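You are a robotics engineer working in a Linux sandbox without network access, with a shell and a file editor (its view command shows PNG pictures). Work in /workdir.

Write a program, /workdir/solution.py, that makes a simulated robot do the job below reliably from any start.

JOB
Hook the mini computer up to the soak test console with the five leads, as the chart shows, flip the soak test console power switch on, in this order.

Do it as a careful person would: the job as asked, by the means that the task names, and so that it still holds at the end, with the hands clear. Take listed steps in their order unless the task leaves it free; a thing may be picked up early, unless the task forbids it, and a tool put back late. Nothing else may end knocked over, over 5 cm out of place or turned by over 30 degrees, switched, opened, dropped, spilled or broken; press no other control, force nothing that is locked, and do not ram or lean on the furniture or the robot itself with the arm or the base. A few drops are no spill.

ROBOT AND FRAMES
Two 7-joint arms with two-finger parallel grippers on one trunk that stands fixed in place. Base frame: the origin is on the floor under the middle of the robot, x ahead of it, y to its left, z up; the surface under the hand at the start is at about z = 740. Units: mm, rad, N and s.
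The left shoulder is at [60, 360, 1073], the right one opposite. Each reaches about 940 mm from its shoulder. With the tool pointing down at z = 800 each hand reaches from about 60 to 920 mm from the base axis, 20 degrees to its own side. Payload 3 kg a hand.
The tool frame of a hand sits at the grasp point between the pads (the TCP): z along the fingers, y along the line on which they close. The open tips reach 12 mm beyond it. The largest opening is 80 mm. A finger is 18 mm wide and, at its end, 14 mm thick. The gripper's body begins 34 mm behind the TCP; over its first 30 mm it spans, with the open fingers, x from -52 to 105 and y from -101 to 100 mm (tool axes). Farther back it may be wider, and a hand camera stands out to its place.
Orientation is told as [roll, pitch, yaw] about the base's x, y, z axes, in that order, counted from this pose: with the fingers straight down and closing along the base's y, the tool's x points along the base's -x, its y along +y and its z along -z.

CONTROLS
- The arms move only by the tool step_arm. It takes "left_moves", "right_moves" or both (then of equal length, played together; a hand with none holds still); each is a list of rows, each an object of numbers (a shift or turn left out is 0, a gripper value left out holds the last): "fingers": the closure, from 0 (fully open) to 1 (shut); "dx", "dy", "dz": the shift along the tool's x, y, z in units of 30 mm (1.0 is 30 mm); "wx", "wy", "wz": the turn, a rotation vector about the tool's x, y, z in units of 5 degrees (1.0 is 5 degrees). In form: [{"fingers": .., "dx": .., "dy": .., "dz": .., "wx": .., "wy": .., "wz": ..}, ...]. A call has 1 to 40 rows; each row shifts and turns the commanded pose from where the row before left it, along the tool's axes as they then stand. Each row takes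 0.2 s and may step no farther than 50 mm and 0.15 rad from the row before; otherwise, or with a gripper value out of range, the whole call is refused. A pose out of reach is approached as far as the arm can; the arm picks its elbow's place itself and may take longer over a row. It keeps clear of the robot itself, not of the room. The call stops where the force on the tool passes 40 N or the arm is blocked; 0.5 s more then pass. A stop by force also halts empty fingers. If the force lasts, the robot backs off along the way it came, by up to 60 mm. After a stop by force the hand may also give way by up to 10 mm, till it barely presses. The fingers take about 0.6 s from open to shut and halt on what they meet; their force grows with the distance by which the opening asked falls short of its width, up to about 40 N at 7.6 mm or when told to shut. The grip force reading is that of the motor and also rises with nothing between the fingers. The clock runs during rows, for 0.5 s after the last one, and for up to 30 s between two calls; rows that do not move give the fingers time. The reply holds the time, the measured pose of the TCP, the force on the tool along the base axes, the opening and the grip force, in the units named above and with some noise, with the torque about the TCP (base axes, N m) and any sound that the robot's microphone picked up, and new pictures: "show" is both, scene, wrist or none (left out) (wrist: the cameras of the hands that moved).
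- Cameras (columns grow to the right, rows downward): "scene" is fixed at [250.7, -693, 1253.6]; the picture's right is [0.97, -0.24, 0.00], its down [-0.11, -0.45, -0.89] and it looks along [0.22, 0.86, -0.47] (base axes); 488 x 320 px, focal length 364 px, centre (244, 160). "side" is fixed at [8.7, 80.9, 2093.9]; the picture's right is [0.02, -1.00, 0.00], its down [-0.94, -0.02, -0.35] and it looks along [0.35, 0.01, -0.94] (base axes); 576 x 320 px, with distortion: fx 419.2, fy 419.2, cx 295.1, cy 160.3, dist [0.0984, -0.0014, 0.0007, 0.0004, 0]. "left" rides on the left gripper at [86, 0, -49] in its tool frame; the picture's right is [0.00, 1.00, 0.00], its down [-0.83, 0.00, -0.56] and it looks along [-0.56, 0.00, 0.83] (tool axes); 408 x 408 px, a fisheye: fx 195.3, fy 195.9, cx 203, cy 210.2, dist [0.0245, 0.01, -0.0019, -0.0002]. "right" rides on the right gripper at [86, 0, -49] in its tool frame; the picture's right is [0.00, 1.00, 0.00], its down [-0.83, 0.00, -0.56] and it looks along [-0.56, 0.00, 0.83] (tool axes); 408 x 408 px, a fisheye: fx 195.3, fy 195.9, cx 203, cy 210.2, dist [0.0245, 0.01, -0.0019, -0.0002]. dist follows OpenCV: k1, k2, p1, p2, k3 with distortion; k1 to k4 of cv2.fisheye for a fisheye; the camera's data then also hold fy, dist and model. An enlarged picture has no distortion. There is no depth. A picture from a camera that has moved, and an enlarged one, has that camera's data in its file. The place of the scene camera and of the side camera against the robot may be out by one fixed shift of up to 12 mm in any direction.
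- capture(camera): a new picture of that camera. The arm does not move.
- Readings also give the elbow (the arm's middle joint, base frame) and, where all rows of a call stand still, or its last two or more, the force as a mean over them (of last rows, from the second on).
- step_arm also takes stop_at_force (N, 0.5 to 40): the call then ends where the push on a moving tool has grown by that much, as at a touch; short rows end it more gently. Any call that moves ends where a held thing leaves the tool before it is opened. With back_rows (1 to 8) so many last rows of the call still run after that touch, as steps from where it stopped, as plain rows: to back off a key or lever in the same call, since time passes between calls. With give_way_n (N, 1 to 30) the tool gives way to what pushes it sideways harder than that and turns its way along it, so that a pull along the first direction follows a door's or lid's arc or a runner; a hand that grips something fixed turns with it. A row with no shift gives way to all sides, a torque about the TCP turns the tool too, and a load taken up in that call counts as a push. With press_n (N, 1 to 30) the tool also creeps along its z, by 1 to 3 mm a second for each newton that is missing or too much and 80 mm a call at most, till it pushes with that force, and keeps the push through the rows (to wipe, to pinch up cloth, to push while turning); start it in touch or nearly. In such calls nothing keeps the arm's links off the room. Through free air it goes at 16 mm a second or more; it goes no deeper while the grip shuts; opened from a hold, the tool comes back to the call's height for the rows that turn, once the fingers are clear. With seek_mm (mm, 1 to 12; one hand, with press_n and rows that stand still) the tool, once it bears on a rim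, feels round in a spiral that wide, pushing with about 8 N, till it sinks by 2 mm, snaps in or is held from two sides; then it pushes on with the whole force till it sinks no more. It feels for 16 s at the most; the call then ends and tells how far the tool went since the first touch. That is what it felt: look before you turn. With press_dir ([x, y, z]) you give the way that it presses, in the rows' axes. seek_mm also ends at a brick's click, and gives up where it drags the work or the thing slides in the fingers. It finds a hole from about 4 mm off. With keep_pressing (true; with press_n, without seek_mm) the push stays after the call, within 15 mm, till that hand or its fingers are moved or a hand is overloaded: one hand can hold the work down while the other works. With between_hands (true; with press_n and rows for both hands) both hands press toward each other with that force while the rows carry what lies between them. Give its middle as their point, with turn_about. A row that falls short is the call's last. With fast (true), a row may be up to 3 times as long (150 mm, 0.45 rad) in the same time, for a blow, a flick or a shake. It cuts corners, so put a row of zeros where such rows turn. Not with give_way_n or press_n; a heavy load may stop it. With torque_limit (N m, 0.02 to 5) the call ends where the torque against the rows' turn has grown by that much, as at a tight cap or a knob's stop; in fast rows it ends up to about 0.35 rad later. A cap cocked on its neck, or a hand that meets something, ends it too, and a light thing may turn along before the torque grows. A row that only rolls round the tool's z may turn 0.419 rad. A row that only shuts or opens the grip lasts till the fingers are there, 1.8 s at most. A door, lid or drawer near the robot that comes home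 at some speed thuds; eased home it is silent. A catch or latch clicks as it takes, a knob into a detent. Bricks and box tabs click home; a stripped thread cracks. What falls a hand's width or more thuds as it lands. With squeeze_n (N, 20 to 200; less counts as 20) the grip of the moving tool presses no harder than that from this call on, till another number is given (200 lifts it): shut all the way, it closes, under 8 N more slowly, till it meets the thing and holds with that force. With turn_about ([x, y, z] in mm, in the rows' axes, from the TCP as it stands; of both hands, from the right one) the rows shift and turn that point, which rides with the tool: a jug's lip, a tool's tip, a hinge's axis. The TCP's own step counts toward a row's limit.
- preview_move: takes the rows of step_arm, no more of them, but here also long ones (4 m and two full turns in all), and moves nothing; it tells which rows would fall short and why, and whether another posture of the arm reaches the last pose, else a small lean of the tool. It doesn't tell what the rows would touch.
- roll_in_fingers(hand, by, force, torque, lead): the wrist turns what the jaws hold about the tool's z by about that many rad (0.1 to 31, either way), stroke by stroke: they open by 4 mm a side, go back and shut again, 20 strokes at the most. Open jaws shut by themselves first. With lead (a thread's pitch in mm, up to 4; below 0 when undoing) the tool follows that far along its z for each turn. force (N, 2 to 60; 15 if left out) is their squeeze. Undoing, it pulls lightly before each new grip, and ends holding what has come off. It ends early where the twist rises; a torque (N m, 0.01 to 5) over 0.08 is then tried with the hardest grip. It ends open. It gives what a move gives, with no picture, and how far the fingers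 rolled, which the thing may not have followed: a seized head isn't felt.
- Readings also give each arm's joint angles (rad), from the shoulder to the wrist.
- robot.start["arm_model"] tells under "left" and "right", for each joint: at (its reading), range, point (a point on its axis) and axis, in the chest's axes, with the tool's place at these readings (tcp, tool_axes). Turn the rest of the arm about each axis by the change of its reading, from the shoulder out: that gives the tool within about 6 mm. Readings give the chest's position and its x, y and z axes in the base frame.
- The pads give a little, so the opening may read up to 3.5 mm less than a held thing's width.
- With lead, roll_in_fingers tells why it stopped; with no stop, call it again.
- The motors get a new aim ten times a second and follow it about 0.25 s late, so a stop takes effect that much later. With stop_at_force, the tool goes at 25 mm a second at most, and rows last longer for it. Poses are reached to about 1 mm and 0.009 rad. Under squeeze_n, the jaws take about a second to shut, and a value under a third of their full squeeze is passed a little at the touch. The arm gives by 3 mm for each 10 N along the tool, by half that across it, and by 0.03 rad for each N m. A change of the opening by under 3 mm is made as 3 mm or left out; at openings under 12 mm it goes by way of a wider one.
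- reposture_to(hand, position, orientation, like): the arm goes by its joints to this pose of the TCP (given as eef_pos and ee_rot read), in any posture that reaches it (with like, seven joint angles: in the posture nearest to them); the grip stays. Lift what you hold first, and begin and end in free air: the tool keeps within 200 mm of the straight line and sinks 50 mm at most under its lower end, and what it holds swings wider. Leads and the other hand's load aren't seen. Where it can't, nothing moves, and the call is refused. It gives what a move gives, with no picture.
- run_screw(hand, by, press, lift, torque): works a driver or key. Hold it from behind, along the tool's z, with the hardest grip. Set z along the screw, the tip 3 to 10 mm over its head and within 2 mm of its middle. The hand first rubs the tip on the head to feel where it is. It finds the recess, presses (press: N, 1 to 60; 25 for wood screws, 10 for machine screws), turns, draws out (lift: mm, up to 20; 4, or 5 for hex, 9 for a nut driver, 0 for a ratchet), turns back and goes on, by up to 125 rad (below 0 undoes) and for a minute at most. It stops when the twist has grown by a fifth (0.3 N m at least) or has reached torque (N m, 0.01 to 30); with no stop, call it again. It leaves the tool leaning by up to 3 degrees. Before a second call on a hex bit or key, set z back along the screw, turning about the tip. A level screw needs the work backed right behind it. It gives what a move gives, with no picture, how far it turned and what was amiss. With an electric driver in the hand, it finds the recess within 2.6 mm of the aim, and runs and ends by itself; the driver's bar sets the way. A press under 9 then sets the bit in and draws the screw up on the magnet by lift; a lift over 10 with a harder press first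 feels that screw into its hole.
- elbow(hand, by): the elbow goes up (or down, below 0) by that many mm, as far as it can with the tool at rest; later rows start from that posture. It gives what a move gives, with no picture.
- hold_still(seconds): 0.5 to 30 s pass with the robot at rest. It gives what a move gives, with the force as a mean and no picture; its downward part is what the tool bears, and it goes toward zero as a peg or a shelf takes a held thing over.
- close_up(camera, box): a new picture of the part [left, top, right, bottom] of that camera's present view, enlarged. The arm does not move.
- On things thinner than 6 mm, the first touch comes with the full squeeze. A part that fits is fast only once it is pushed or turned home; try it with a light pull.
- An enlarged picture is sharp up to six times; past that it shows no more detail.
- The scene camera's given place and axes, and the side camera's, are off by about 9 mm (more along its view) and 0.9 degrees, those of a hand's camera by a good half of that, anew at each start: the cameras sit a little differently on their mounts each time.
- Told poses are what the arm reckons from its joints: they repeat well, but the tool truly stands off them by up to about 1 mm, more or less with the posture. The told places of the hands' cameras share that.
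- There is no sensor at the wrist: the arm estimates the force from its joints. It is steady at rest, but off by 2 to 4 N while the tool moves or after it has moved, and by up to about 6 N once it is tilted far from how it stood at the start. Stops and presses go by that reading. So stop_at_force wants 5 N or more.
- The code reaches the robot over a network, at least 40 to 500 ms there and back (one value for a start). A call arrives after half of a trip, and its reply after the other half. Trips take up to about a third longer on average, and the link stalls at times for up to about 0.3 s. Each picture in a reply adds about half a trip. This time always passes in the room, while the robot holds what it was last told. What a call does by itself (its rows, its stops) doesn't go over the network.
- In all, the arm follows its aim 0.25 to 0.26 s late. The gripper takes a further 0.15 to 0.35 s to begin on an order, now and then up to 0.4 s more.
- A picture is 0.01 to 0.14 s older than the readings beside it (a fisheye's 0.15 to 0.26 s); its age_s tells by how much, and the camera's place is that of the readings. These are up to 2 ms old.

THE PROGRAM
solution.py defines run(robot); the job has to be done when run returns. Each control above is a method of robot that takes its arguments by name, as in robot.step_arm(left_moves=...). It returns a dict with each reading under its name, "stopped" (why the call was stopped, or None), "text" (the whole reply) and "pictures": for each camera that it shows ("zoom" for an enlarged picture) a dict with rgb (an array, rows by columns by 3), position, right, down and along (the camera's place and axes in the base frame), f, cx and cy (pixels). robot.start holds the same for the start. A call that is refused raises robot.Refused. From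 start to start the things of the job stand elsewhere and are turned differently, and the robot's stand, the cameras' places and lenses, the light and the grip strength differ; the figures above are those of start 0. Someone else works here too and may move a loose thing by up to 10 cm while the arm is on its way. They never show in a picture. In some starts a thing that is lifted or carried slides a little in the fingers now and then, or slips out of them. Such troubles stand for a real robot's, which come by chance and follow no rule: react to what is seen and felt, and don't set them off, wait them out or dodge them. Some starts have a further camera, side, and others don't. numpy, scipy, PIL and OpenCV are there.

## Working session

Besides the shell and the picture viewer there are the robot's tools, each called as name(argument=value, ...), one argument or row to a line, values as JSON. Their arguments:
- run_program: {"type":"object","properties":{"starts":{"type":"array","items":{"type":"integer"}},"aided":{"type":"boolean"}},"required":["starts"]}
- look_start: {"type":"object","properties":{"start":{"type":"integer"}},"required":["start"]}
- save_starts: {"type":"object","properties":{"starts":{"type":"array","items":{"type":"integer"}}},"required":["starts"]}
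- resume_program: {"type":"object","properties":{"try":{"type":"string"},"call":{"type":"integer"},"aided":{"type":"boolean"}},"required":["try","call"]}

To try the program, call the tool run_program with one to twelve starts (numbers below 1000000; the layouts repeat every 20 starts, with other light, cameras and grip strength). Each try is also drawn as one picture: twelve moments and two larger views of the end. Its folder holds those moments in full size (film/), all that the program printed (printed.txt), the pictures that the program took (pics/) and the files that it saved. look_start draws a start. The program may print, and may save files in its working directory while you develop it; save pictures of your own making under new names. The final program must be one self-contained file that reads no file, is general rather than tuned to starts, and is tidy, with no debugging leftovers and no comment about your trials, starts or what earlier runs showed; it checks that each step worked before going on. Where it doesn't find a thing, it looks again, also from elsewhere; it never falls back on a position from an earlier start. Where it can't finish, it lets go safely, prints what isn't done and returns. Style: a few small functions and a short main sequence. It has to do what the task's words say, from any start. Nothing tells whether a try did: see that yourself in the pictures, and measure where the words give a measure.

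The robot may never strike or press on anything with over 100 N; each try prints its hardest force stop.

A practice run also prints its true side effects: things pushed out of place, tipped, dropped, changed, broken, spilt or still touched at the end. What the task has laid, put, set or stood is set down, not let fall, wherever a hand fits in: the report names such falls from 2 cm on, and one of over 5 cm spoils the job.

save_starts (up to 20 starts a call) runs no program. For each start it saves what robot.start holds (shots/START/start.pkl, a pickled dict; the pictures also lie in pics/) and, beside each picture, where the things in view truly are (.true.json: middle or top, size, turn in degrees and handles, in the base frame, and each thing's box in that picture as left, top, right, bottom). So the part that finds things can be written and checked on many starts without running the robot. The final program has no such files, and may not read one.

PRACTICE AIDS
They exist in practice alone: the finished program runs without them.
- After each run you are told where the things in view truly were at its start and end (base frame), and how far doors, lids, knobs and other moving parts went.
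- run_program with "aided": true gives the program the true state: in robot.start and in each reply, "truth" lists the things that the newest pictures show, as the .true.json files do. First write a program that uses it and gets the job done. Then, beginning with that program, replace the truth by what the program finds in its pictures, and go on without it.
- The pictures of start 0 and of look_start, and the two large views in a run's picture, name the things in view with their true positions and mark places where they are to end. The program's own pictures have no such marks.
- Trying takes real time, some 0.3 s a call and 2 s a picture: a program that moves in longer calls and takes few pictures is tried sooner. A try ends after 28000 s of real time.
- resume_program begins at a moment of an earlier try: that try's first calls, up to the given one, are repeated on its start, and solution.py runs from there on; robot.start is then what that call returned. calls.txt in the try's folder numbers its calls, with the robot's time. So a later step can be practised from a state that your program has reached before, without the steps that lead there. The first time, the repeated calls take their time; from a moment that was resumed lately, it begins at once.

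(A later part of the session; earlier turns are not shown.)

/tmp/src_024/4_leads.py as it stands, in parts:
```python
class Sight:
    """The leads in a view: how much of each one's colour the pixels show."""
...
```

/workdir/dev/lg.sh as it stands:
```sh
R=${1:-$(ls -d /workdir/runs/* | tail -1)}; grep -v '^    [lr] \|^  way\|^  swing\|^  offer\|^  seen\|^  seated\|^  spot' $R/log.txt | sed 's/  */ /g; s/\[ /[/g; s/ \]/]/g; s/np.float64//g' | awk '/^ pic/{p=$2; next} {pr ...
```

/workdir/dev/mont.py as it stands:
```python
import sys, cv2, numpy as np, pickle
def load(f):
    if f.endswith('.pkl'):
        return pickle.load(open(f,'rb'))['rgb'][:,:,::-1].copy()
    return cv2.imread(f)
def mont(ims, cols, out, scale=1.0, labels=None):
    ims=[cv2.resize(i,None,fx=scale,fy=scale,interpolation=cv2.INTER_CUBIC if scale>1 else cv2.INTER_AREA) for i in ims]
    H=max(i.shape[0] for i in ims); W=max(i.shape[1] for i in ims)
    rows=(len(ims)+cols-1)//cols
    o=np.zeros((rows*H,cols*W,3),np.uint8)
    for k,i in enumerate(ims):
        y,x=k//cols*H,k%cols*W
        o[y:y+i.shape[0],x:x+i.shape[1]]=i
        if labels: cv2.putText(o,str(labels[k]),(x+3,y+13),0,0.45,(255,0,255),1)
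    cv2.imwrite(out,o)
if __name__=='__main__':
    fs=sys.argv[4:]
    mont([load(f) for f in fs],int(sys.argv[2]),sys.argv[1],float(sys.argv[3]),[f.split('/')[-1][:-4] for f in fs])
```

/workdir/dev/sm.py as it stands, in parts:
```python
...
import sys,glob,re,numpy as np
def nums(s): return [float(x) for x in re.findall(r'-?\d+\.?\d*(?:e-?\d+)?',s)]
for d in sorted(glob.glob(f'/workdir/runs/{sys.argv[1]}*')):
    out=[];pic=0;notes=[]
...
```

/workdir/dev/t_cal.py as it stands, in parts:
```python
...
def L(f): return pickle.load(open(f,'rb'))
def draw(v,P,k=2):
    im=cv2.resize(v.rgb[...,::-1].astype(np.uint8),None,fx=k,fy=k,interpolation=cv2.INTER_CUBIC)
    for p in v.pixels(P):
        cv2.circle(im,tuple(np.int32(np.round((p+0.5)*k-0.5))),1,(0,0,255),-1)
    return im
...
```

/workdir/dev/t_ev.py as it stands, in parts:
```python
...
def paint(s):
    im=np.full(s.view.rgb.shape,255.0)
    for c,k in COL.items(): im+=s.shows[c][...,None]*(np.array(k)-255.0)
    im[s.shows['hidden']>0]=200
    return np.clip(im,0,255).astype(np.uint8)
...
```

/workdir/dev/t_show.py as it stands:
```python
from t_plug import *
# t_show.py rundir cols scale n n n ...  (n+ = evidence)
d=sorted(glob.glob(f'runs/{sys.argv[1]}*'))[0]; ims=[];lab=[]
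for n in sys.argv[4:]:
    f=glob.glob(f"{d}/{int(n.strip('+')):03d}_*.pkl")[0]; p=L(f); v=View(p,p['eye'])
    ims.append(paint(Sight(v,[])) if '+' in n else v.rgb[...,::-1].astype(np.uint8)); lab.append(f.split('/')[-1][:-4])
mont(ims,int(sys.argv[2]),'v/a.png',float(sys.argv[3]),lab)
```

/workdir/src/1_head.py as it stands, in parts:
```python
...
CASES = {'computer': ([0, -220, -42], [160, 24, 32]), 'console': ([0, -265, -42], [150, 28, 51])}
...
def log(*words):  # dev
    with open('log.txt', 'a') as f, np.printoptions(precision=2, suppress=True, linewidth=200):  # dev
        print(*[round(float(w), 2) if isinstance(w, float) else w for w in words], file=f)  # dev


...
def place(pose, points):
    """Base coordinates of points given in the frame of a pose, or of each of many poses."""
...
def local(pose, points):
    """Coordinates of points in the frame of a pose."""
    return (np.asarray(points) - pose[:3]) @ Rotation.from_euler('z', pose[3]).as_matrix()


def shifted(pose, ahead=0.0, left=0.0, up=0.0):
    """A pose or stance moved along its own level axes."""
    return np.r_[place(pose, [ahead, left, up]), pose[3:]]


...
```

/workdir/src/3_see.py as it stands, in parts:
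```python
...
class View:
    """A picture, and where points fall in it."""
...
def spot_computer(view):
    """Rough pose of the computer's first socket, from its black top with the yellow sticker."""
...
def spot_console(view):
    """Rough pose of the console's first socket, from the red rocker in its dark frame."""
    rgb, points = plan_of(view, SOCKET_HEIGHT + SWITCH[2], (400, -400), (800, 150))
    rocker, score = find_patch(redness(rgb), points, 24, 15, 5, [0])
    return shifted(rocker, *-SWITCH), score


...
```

```bash
cd /workdir; cat dev/t_cal.py | head -30; cat dev/t_ev.py | head -20; cat > dev/t_gap.py <<'E'
from t_cal import *
import json
for s in range(20):
    st=L(f'shots/{s}/start.pkl')
    vl,vr=[View(st['pictures'][k],np.zeros(6)) for k in ('left','right')]
    c=spot_computer(vl)[0]; k=spot_console(vr)[0]
    sw=None
    for cam in ('scene','right','left','side'):
        try: t=json.load(open(f'shots/{s}/pics/000_{cam}.true.json'))
        except Exception: continue
        for x in (t if isinstance(t,list) else t.get('things',t)):
            if 'switch' in x['name']: sw=x
    h=np.arctan2(sw['axis'][1],sw['axis'][0])-np.pi/2
    p=shifted(np.r_[sw['pivot'],h],-33,207); p[2]=782
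    corner=place(p,[0,28,0])
    print(s,'comp',c.round(2),'cons',p.round(2),'spot err',local(p,k[:3]).round(0),'console corner in computer frame',local(c,corner)[:2].round(0), 'ahead of SOUND+slide')
E
python dev/t_gap.py
```

```text
import sys; sys.path.insert(0,'/workdir'); sys.path.insert(0,'/workdir/dev')
from solution import *
from mont import mont
import glob,time
np.set_printoptions(precision=2,suppress=True,linewidth=200)
def L(f): return pickle.load(open(f,'rb'))
def draw(v,P,k=2):
    im=cv2.resize(v.rgb[...,::-1].astype(np.uint8),None,fx=k,fy=k,interpolation=cv2.INTER_CUBIC)
    for p in v.pixels(P):
        cv2.circle(im,tuple(np.int32(np.round((p+0.5)*k-0.5))),1,(0,0,255),-1)
    return im
if __name__=='__main__':
  ims=[]
  for d in sorted(glob.glob('runs/013_*')):
    poses=L(d+'/poses.dat')
    for side,name in (('left','computer'),('right','console')):
        p=L(glob.glob(d+f'/*{side}_pads.pkl')[0]); v=View(p,np.zeros(6))
        st=np.r_[p['pos'],p['rot'][2],-p['rot'][1]]
        print(d[-7:],side,p['width'],p['rot'][0],[ (t,round(fit_eye(v,st,float(p['width']),t)[1],2)) for t in (8.5,9,9.5,10,10.5)],end=' ')
        e,sc=fit_eye(v,st,float(p['width'])); eye=np.r_[e,0,0,0]; print(e)
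        ims.append(draw(View(p,eye),st[:3]+pad_edges(float(p['width']),(0,))@tool_axes(st).T)[200:620])
        for f in sorted(glob.glob(d+f'/*{side}_panel.pkl')):
            t=time.time(); q=L(f); r=fit_panel(View(q,eye),poses[name],list(SOCKETS[name].values()),45)
            print('      ',r[0][:3],round(np.degrees(r[0][3]),2),round(r[1],2),round(time.time()-t,1))
  mont(ims[:4],2,'v/a.png',1)
from t_cal import *
COL={'black':(0,0,0),'yellow':(0,220,255),'red':(0,0,255),'green':(0,170,0),'blue':(255,0,0)}
def paint(s):
    im=np.full(s.view.rgb.shape,255.0)
    for c,k in COL.items(): im+=s.shows[c][...,None]*(np.array(k)-255.0)
    im[s.shows['hidden']>0]=200
    return np.clip(im,0,255).astype(np.uint8)
if __name__=='__main__':
  ims=[]
  for d in sorted(glob.glob('runs/013_*')):
    poses=L(d+'/poses.dat'); sol=[(p,*np.array(CASES[c])) for c,p in poses.items()]
    f=sorted(glob.glob(d+'/*survey.pkl'))[len(ims)//2%2]
    p=L(f); v=View(p,p['eye']); s=Sight(v,sol)
    ims+=[v.rgb[...,::-1].astype(np.uint8),paint(s)]
  mont(ims[0::2]+ims[1::2],5,'v/a.png',0.75)
0 comp [489.41 362.48 782.     0.01] cons [498.3   98.15 782.    -0.04] spot err [-25.  -7.   0.] console corner in computer frame [   9. -236.] ahead of SOUND+slide
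1 comp [518.69 346.86 782.     0.13] cons [527.81  78.92 782.     0.03] spot err [15.  3.  0.] console corner in computer frame [ -24. -239.] ahead of SOUND+slide
2 comp [487.96 298.7  782.     0.02] cons [479.75  28.52 782.     0.04] spot err [  2. -12.   0.] console corner in computer frame [ -14. -242.] ahead of SOUND+slide
3 comp [574.08 489.44 782.     0.07] cons [580.22 199.9  782.    -0.03] spot err [-18. -15.   0.] console corner in computer frame [ -10. -261.] ahead of SOUND+slide
4 comp [640.62 426.42 782.    -0.04] cons [638.3  140.15 782.    -0.04] spot err [-27.   1.   0.] console corner in computer frame [   8. -258.] ahead of SOUND+slide
5 comp [564.74 331.75 782.    -0.01] cons [597.38  46.39 782.    -0.05] spot err [-20. -10.   0.] console corner in computer frame [  38. -257.] ahead of SOUND+slide
6 comp [591.9  286.15 782.     0.01] cons [573.22  24.9  782.    -0.03] spot err [-14.  -2.   0.] console corner in computer frame [ -21. -233.] ahead of SOUND+slide
7 comp [473.62 385.44 782.    -0.01] cons [478.22 148.9  782.    -0.03] spot err [ -4. -13.   0.] console corner in computer frame [   8. -208.] ahead of SOUND+slide
8 comp [472.4  372.96 782.    -0.  ] cons [492.15  94.62 782.    -0.02] spot err [6. 2. 0.] console corner in computer frame [  20. -250.] ahead of SOUND+slide
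9 comp [567.4  367.58 782.     0.07] cons [584.54  82.8  782.    -0.07] spot err [-30.  -3.   0.] console corner in computer frame [   1. -258.] ahead of SOUND+slide
10 comp [494.14 383.81 782.    -0.09] cons [487.54  92.8  782.    -0.07] spot err [-11. -16.   0.] console corner in computer frame [  19. -262.] ahead of SOUND+slide
11 comp [563.27 429.74 782.     0.12] cons [577.15 139.62 782.    -0.02] spot err [-18. -11.   0.] console corner in computer frame [ -17. -262.] ahead of SOUND+slide
12 comp [479.01 431.22 782.     0.06] cons [495. 137. 782.   0.] spot err [ 3. -2.  0.] console corner in computer frame [  -1. -267.] ahead of SOUND+slide
13 comp [473.27 268.39 782.     0.07] cons [487. -24. 782.   0.] spot err [-13.   1.   0.] console corner in computer frame [  -4. -265.] ahead of SOUND+slide
14 comp [565.67 441.87 782.     0.07] cons [597.07 140.32 782.    -0.01] spot err [-19.  -6.   0.] console corner in computer frame [  12. -275.] ahead of SOUND+slide
15 comp [578.   367.36 782.    -0.  ] cons [600.  82. 782.   0.] spot err [-6.  0.  0.] console corner in computer frame [  22. -257.] ahead of SOUND+slide
16 comp [498.02 324.16 782.    -0.01] cons [484.93  51.66 782.     0.01] spot err [ -2. -10.   0.] console corner in computer frame [ -11. -245.] ahead of SOUND+slide
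17 comp [484.26 324.8  782.    -0.06] cons [482.7   38.09 782.     0.05] spot err [  1. -13.   0.] console corner in computer frame [  13. -258.] ahead of SOUND+slide
18 comp [549.72 366.87 782.    -0.01] cons [526.63  84.19 782.     0.07] spot err [20.  0.  0.] console corner in computer frame [ -22. -255.] ahead of SOUND+slide
19 comp [595.01 340.87 782.    -0.06] cons [592.46  55.6  782.    -0.06] spot err [-25.  -7.   0.] console corner in computer frame [  15. -257.] ahead of SOUND+slide
```

```bash
cd /workdir; python dev/sm.py 025_start4 30; awk '/pic 32 /,/pic 34 /' runs/025_start4/log.txt | sed 's/  */ /g; s/\[ /[/g; s/ q \[[^]]*\]//' | cut -c1-260; python dev/t_show.py 025_start4 3 1.0 32 33 33+ 34 50 50+
```

```text
025_start4 Ryel Rred Sgre Pgre Pyel Sblu Pblu ~ Mred Pbla Mbla ! Pbla Mbla Pbla Sred Pred |Rred Mblu ! Mblu Mgre Ryel Mblu Mblu Mred Rbla ! Rbla ! Rbla ! Rbla Sbla Pbla ~ Sred Pred ~ Syel Pyel Sblu Pblu Sgre Pgre sw5981 sw6009 sw6007 sw6005 END 1164.6
     27:seek [7.02, 2.02, 1.19]
     33:hover black [-9.18 -0.8 0. ] -0.05 0.5880521 truly [ 8.27 0.66 -0.5 0.03]
     33:the left arm was stopped: stopped (left hand): the force on the tool passed its limit at 68 N (the rea
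     50:seen black [-24.84, -82.73, 1.58, 0.52] [-40.48, -8.89]
     54:hover blue [-0.24 0.22 0. ] 0.0 0.46909833 truly [0.44 1.05 0. 0.01]
     54:the hand came down on something
     57:hover blue [-1.4 -0.16 0. ] 0.0 0.4777525 truly [-0.15 -0.19 0. 0. ]
     66:hover blue [ 4.67 -1.06 0. ] -0.01 0.54389966 truly [-4.12 0.31 4. 0.01]
     75:hover black [-10.94 -10.48 0. ] -0.5 0.39504382 truly [ 2.08 17.22 -0.5 0.67]
     75:the hand came down on something
     78:hover black [-50.59 0.31 0. ] 2.99 0.37367147 truly [-49.76 -11.45 -0.5 -2.78]
     78:the black plug is not where it was seen
     81:hover black [-45.72 9.2 0. ] 2.67 0.55082864 truly [-44.66 -12.35 -0.5 -2.67]
     81:the black plug is not where it was seen
     91:seek [20.6, 2.09, -0.53]
     98:seek [11.69, -2.69, -2.47]
     112:socket [ 1.57 0.25 -0.73] 0.8495522 in hand [ 0.89 -0.2 3. 0. ]
 pic 32 survey
 seen black [-52.31 41.24 1.57 0.71] [-57.9 -11.95 -1.79 0.28] [20.18 31.53 -1.96 0.16] [-0.89 -0.55 -0.5 -0.02]
 seen red [-150.05 -62.44 1.82 0.77] [-134.6 -126.18 -1.5 0.31] [-107.71 -271.59 -1.52 0.27] [-0.05 -1.37 0. 0.01]
 covered black [0.]
STEP plug_in black computer 0 294.0
STEP move black computer 0 294.0
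 spot costs [46.28 58.82 64.96 70.51 75.68]
 offer left 0.88
 swing left [595.74 458.38 820.93 1.57 -0.55] 8
 way attempt 0 dist 1.55 slack 1.0 room -0.78
 l repo 297.9 [594.8 457.5 821.2] [-0. 0.55 1.56] F [-3.3 -2.8 2.3] w 79.5 
 l hold 299.2 [594.8 457.6 821.1] [-0.01 0.55 1.56] F [-3.7 -2.7 3. ] w 79.5 
 pic 33 hover_black
 hover black [-9.18 -0.8 0. ] -0.05 0.5880521 truly [8.27 0.66 -0.5 0.03]
 l step 301.0 [595.3 458.7 820.9] [-0. 0.55 1.57] F [0. -0.5 0.8] w 27.7 
 l repo 302.3 [595. 449.7 779.1] [-0.01 0.55 1.52] F [-0.9 -0.5 0.1] w 27.7 stopped (left hand): the force on the tool passed its limit at 68 N (the readings are from after the stop); th 
TROUBLE the left arm was stopped: stopped (left hand): the force on the tool passed its limit at 68 N (the readings are from after the stop); the commanded pose is now the measured one
 l step 303.6 [595.5 449.7 832. ] [0. 0.55 1.52] F [1. -0.6 -1.3] w 27.7 
 offer left 0.82
 swing left [532.58 369.44 983.74 0. -0.2 ] 8
 way attempt 0 dist 1.33 slack 0.76 room 6.15
 l repo 305.9 [532.5 368.9 984.4] [0. 0.2 -0. ] F [-0.4 0. -0.2] w 27.7 
 l step 307.8 [532.6 369.2 984.2] [0. 0.2 -0. ] F [-0.5 -0.3 0. ] w 79.5 
 l hold 309.0 [532.6 369.2 984.2] [0. 0.2 -0. ] F [-0.4 -0.4 -0.1] w 79.5 
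 pic 34 panel
```

View /workdir/v/a.png

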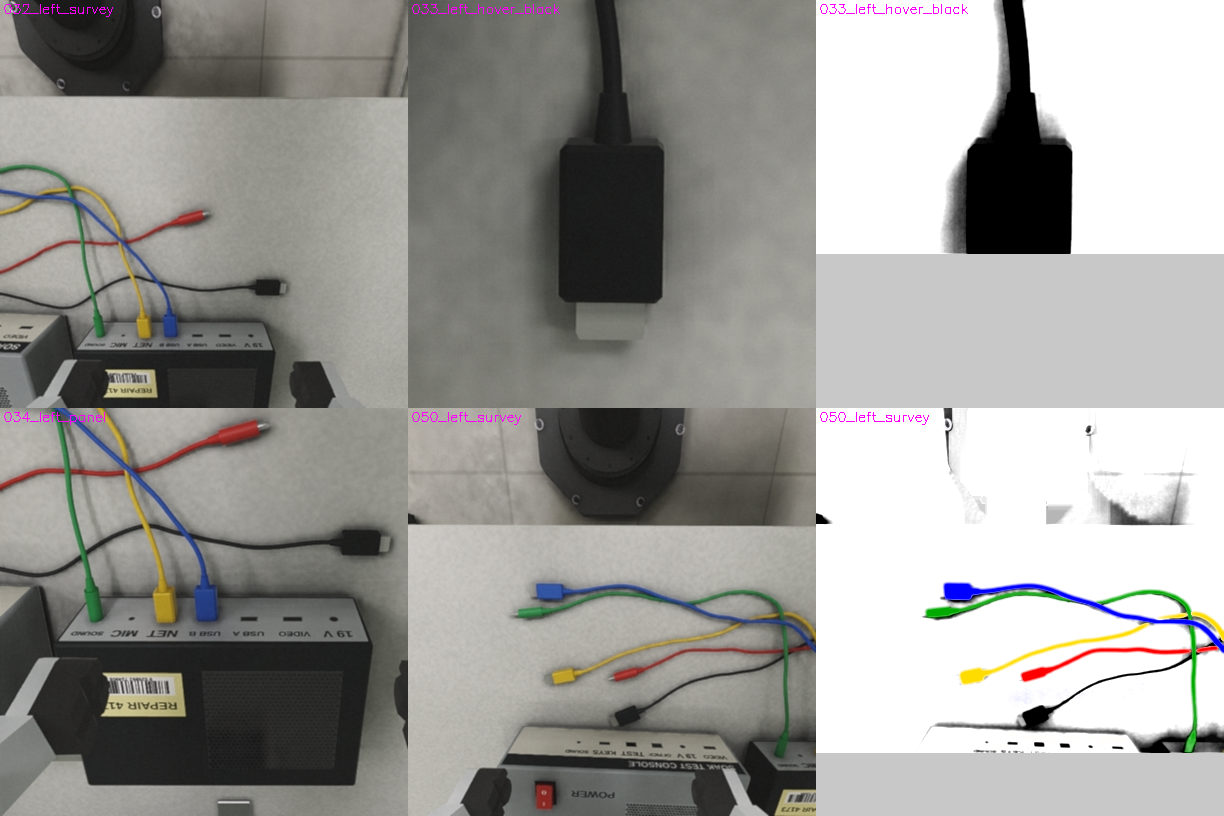

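```bash
cd /workdir
cat > dev/t_show.py <<'E'
from t_plug import *
import re
# t_show.py rundir cols scale n n n ...  (n+ = evidence)
d=sorted(glob.glob(f'runs/{sys.argv[1]}*'))[0]; ims=[];lab=[]
def cases_at(d,n):
    poses={}
    for l in open(d+'/log.txt'):
        w=l.split()
        if w[:1]==['pic'] and int(w[1])>n: break
        if w[:1]==['PANEL']:
            v=[float(x) for x in re.findall(r'-?\d+\.?\d*(?:e-?\d+)?',l.replace('float64',''))]
            if v[7]>0.25: poses[w[1]]=np.array(v[:4])
    return poses
if __name__=='__main__':
  for n in sys.argv[4:]:
    k=int(n.strip('+')); f=glob.glob(f"{d}/{k:03d}_*.pkl")[0]; p=L(f); v=View(p,p['eye'])
    ims.append(paint(Sight(v,[(q,*np.array(CASES[c])) for c,q in cases_at(d,k).items()])) if '+' in n else v.rgb[...,::-1].astype(np.uint8)); lab.append(f.split('/')[-1][:-4])
  mont(ims,int(sys.argv[2]),'v/a.png',float(sys.argv[3]),lab)
E
python dev/t_show.py 025_start4 4 0.8 74 75 78 81 74+ 75+ 78+ 81+; bash dev/lg.sh runs/025_start4 170 | awk -F: '$1>=72 && $1<=91'
```

```text
72: hover red [0.94 -0.44 0.] -0.02 0.92215496 truly [-2.18 -0.05 0. 0.01]
72: held red Grip(back=17, height=(4.0), tilt=0) -1.4
72: to [-117.31 -52. -36.58] -1.57 Grip(back=17, height=(4.0), tilt=0)
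73:PANEL console [636.86 138. 782.9 -0.04] moved [-0.36 0.28 0.33] 0.67010444 right
74:STEP rake black console 0 683.8
74: rake [-34.66 -56.84 -26.37] [-0.04 0.42] 110.5 True 6.34
75: hover black [-10.94 -10.48 0.] -0.5 0.39504382 truly [2.08 17.22 -0.5 0.67]
75:TROUBLE the hand came down on something
76:PANEL console [636.32 138.69 783.71 -0.05] moved [-0.57 0.66 0.8] 0.6129091 left
77:STEP rake black console 1 715.4
77: rake [-39.64 -50.83 -26.37] [-0.05 0.42] 114.5 True 11.32
78: hover black [-50.59 0.31 0.] 2.99 0.37367147 truly [-49.76 -11.45 -0.5 -2.78]
78:TROUBLE the black plug is not where it was seen
79:PANEL console [637.05 137.66 782.83 -0.04] moved [0.79 -0.99 -0.88] 0.67041993 right
80:STEP rake black console 2 731.7
80: rake [-43.85 -43.58 -27.15] [-0.04 0.25] 118.5 True 5.1
81: hover black [-45.72 9.2 0.] 2.67 0.55082864 truly [-44.66 -12.35 -0.5 -2.67]
81:TROUBLE the black plug is not where it was seen
82:PANEL console [636.57 138.74 783.96 -0.05] moved [-0.53 1.06 1.13] 0.61365986 left
83:STEP rake black console 3 749.4
83: rake [-33.52 -63.42 -26.08] [3.09 -0.75] -106.5 True 9.76
84: hover black [-1.07 4.44 0.] 0.18 0.7401604 truly [0.93 -0.25 -0.5 0.03]
85:PANEL console [636.14 138.81 783.72 -0.05] moved [-0.43 0.05 -0.24] 0.603576 left
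86: covered black [0.14]
86:STEP stage black console 0 788.3
87: hover black [-0. 0.39 0.] -0.01 0.6987107 truly [0.91 1.36 -0.5 0.03]
87: held black Grip(back=17, height=(4.0), tilt=0) -0.9
87: to [-112.31 -132. -38.22] -1.5 Grip(back=17, height=(4.0), tilt=0)
88:PANEL console [636.33 138.7 783.78 -0.05] moved [0.19 -0.1 0.06] 0.5998727 left
89: covered black [0.]
89:STEP plug_in black console 0 814.1
90: hover black [-0.85 -0.65 0.] -0.05 0.7803216 truly [1.5 0.3 -0.5 0.04]
90: held black Grip(back=19.5, height=(1.5), tilt=0.17) -0.9
91: socket [0.19 0.33 -0.61] 0.83799726 in hand [0.08 0.45 2. -0.]
91: pushed 20 [-8.96 -0.19 0.07] [0.8 0.3 -1.9] []
91: SEEK [20.6 2.09 -0.53] time: 845.4
91:left_eef_pos: [626.6, 141.6, 792.6]
91:left_ee_rot: [0.002, -0.124, -0.038]
91:left_contact_force: [-1.8, -0.1, -0.6]
91:left_mean force: [-11.32, 2.03, 0.46]
91:left_torque: [-0.09, -0.08, -0.31]
91:left_grip_width: 20.1
91:left_finger_force: 44.0
91:left_joint angles: [0.34, 0.59, 0.024, 2.066, -0.148, 0.3
```

View /workdir/v/a.png

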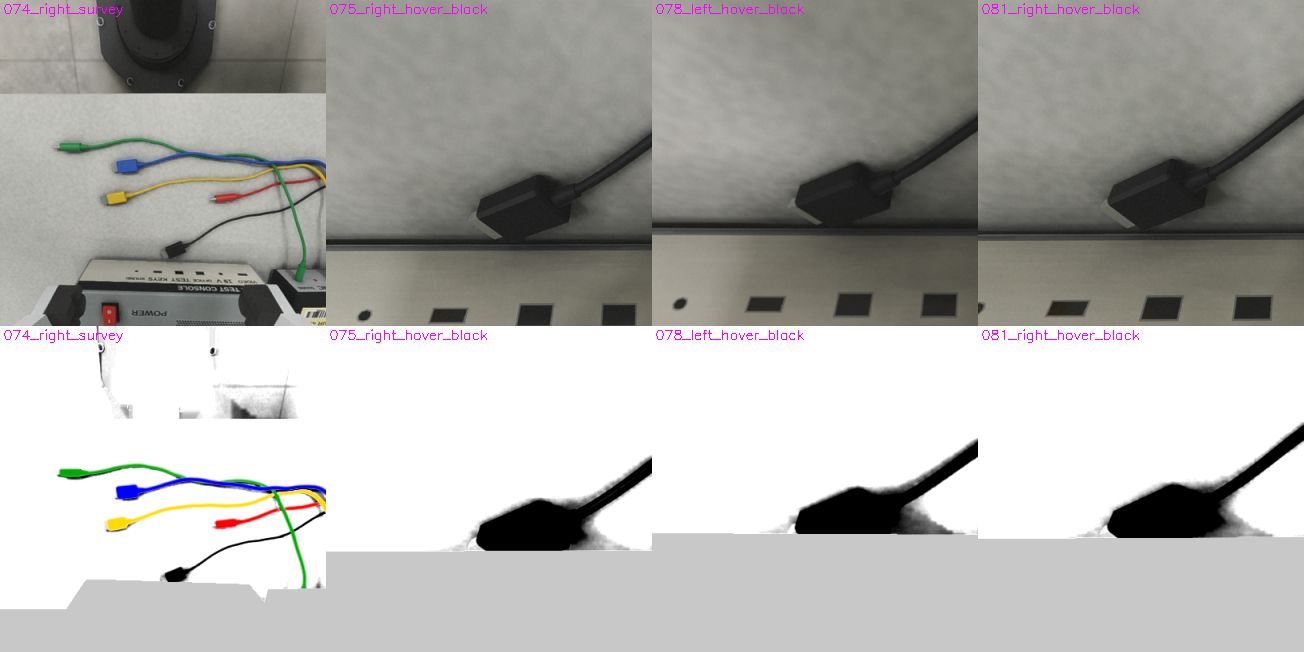

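```bash
cd /workdir; ls runs/025_start4/*switch* runs/024_start8/*switch*; grep SWITCH runs/025_start4/log.txt; python - <<'E'
import sys; sys.path.insert(0,'dev')
from t_cal import *
ims=[]
for f in sorted(glob.glob('runs/025_start4/*switch.pkl'))[:1]+sorted(glob.glob('runs/024_start8/*switch.pkl'))[:2]+sorted(glob.glob('runs/025_start4/*panel.pkl'))[-1:]:
    p=L(f); v=View(p,p['eye']); t=[t for t in p['truth'] if 'switch' in t['name']]
    print(f,p['stance'],v.position,t and {k:t[0][k] for k in ('centre','handles','pivot','now')})
    ims.append(draw(v,np.array([t[0]['pivot'],t[0]['handles'][0]]),1) if t else v.rgb[...,::-1].astype(np.uint8))
mont(ims,4,'v/a.png',0.8)
E
```

```text
runs/024_start8/089_left_switch.pkl
runs/024_start8/090_left_switch.pkl
runs/025_start4/122_left_switch.pkl
runs/025_start4/123_left_switch.pkl
runs/025_start4/124_left_switch.pkl
runs/025_start4/125_left_switch.pkl
SWITCH [-8.52 -0.57 -1.54] 0.61515486 5981 ['heard: snap']
SWITCH [-8.52 -0.57 -1.54] 0.6179549 6009 []
SWITCH [-8.52 -0.57 -1.54] 0.6178644 6007 []
SWITCH [-8.52 -0.57 -1.54] 0.61673623 6005 []
runs/025_start4/122_left_switch.pkl [667.09 -68.77 920.39  -0.09   0.25] [562.   -54.94 952.48] {'centre': [667.0, -67.0, 839.0], 'handles': [[666.0, -67.0, 844.0]], 'pivot': [668.0, -67.0, 836.0], 'now': -0.0}
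runs/024_start8/089_left_switch.pkl [ 517.4  -111.95  926.31   -0.03    0.25] [ 415.15 -108.51  957.81] {'centre': [521.0, -112.0, 839.0], 'handles': [[520.0, -112.0, 844.0]], 'pivot': [522.0, -112.0, 836.0], 'now': -0.0}
runs/024_start8/090_left_switch.pkl [ 517.4  -111.95  926.31   -0.03    0.25] [ 414.92 -108.13  956.97] {'centre': [523.0, -112.0, 839.0], 'handles': [[524.0, -112.0, 844.0]], 'pivot': [522.0, -112.0, 836.0], 'now': 25.6}
runs/025_start4/121_left_panel.pkl [532.92 369.46 983.48   0.    -0.2 ] [ 451.91  373.69 1058.3 ] {'centre': [667.0, -67.0, 839.0], 'handles': [[666.0, -67.0, 844.0]], 'pivot': [668.0, -67.0, 836.0], 'now': -0.0}
```

View /workdir/v/a.png

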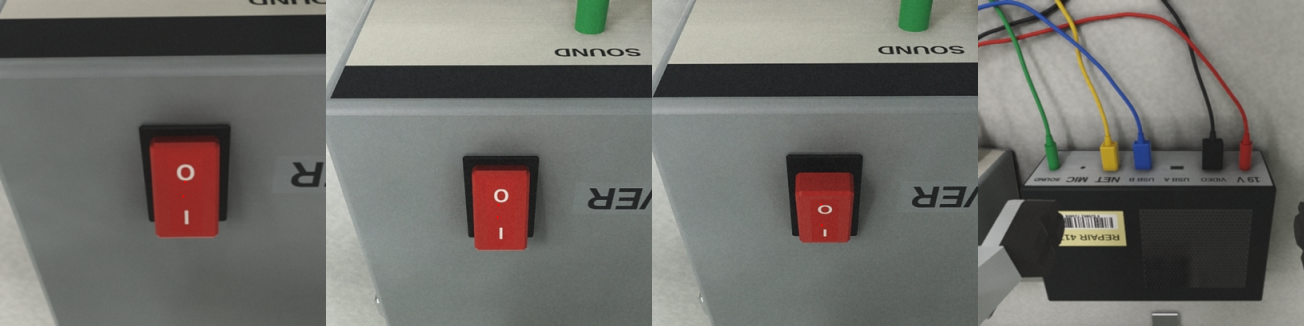

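```bash
cd /workdir; for r in 025_start4 024_start8; do grep "PANEL\|STEP plug_in" runs/$r/log.txt | sed 's/  */ /g; s/\[ /[/g; s/moved.*\] //' | awk '{printf "%s | ", ($1=="STEP"? "\n"$3 : substr($2,1,4)" "$3" "$4" "$5" "$6" "substr($7,1,4))}' | cut -c1-260; echo; done
```

```text
cons [636.25 138.83 783.79 -0.05] 0.62 | comp [640.51 430.28 783.43 -0.04] 0.56 | comp [640.02 430.59 783.74 -0.04] 0.55 | comp [640.15 430.46 784.05 -0.04] 0.55 | comp [640.04 430.36 783.92 -0.04] 0.55 | 
green | comp [643.47 426.84 783.46 0. ] | 
yellow | comp [644.69 426.52 783.54 0.01] 0.55 | comp [644.27 426.6 783.16 0.01] 0.54 | 
blue | comp [648. 428.9 783.58 -0.01] 0.55 | comp [647.86 428.9 783.74 -0. ] | 
black | comp [647.83 428.97 783.5 -0. ] | 
black | comp [648.1 429.15 783.32 -0. ] | 
black | comp [647.68 428.74 783.84 -0.01] 0.53 | comp [648.2 428.92 783.48 -0. ] | 
red | comp [648.08 428.92 783.02 -0. ] | cons [636.38 138.83 783.61 -0.05] 0.61 | cons [636.32 138.83 783.49 -0.05] 0.61 | cons [636.99 137.81 782.89 -0.04] 0.67 | cons [636.97 137.62 782.52 -0.04] 0.67 | cons [637.1 137.92 782.76 -0.04] 0.67 | cons [637.21 13
black | cons [646.69 140.82 783.46 -0.09] 0.60 | cons [646.72 140.82 783.42 -0.09] 0.61 | 
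red | cons [646.55 141.02 783.5 -0.09] 0.61 | cons [646.89 141.02 783.06 -0.09] 0.61 | 
yellow | cons [647.02 140.89 783.4 -0.09] 0.60 | cons [646.54 140.82 783.54 -0.09] 0.60 | 
blue | cons [646.17 140.82 784.38 -0.09] 0.60 | cons [646.51 141.06 783.83 -0.09] 0.60 | 
green | cons [650.36 140.52 779.9 -0.09] 0.63 | comp [648.37 428.92 783.41 -0.01] 0.52 | 

cons [487.23 94.94 781.9 -0.02] 0.70 | comp [475.35 371.76 781.02 0. ] | comp [475.08 371.69 781.78 0. ] | comp [475.02 371.76 781.72 0.01] 0.71 | comp [475.34 371.76 781.46 0. ] | comp [475.31 371.76 780.96 0. ] | 
green | comp [480.18 370.8 782.04 0.03] 0.65 | 
yellow | comp [481.66 371.53 782.68 0.03] 0.63 | comp [478.88 371.88 781.62 0.04] 0.67 | 
blue | comp [479.08 371.88 781.42 0.04] 0.69 | comp [479.4 372.07 781.18 0.04] 0.67 | 
black | comp [484.49 375.71 781.54 0.05] 0.17 | comp [497.13 376.18 782.55 -0.03] 0.64 | comp [494.85 376.69 781.08 -0.02] 0.67 | 
red | comp [494.3 376.47 781.38 -0.02] 0.66 | cons [486.96 94.86 781.87 -0.02] 0.72 | cons [486.93 94.86 781.92 -0.02] 0.72 | cons [487.11 95.18 781.65 -0.02] 0.72 | cons [487.09 94.91 781.72 -0.02] 0.72 | 
black | cons [489.93 95.76 781.64 -0.03] 0.72 | 
red | cons [489.96 95.95 781.66 -0.03] 0.72 | cons [489.8 96.13 781.65 -0.03] 0.72 | 
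yellow | cons [489.99 96.06 781.23 -0.03] 0.72 | 
yellow | cons [489.79 96.06 781.71 -0.03] 0.71 | cons [490.01 95.98 781.45 -0.03] 0.71 | 
blue | cons [489.92 96.16 781.46 -0.03] 0.71 | cons [489.65 96.1 781.69 -0.03] 0.71 | 
green | cons [491.79 96.65 779.24 -0.04] 0.71 | 
```

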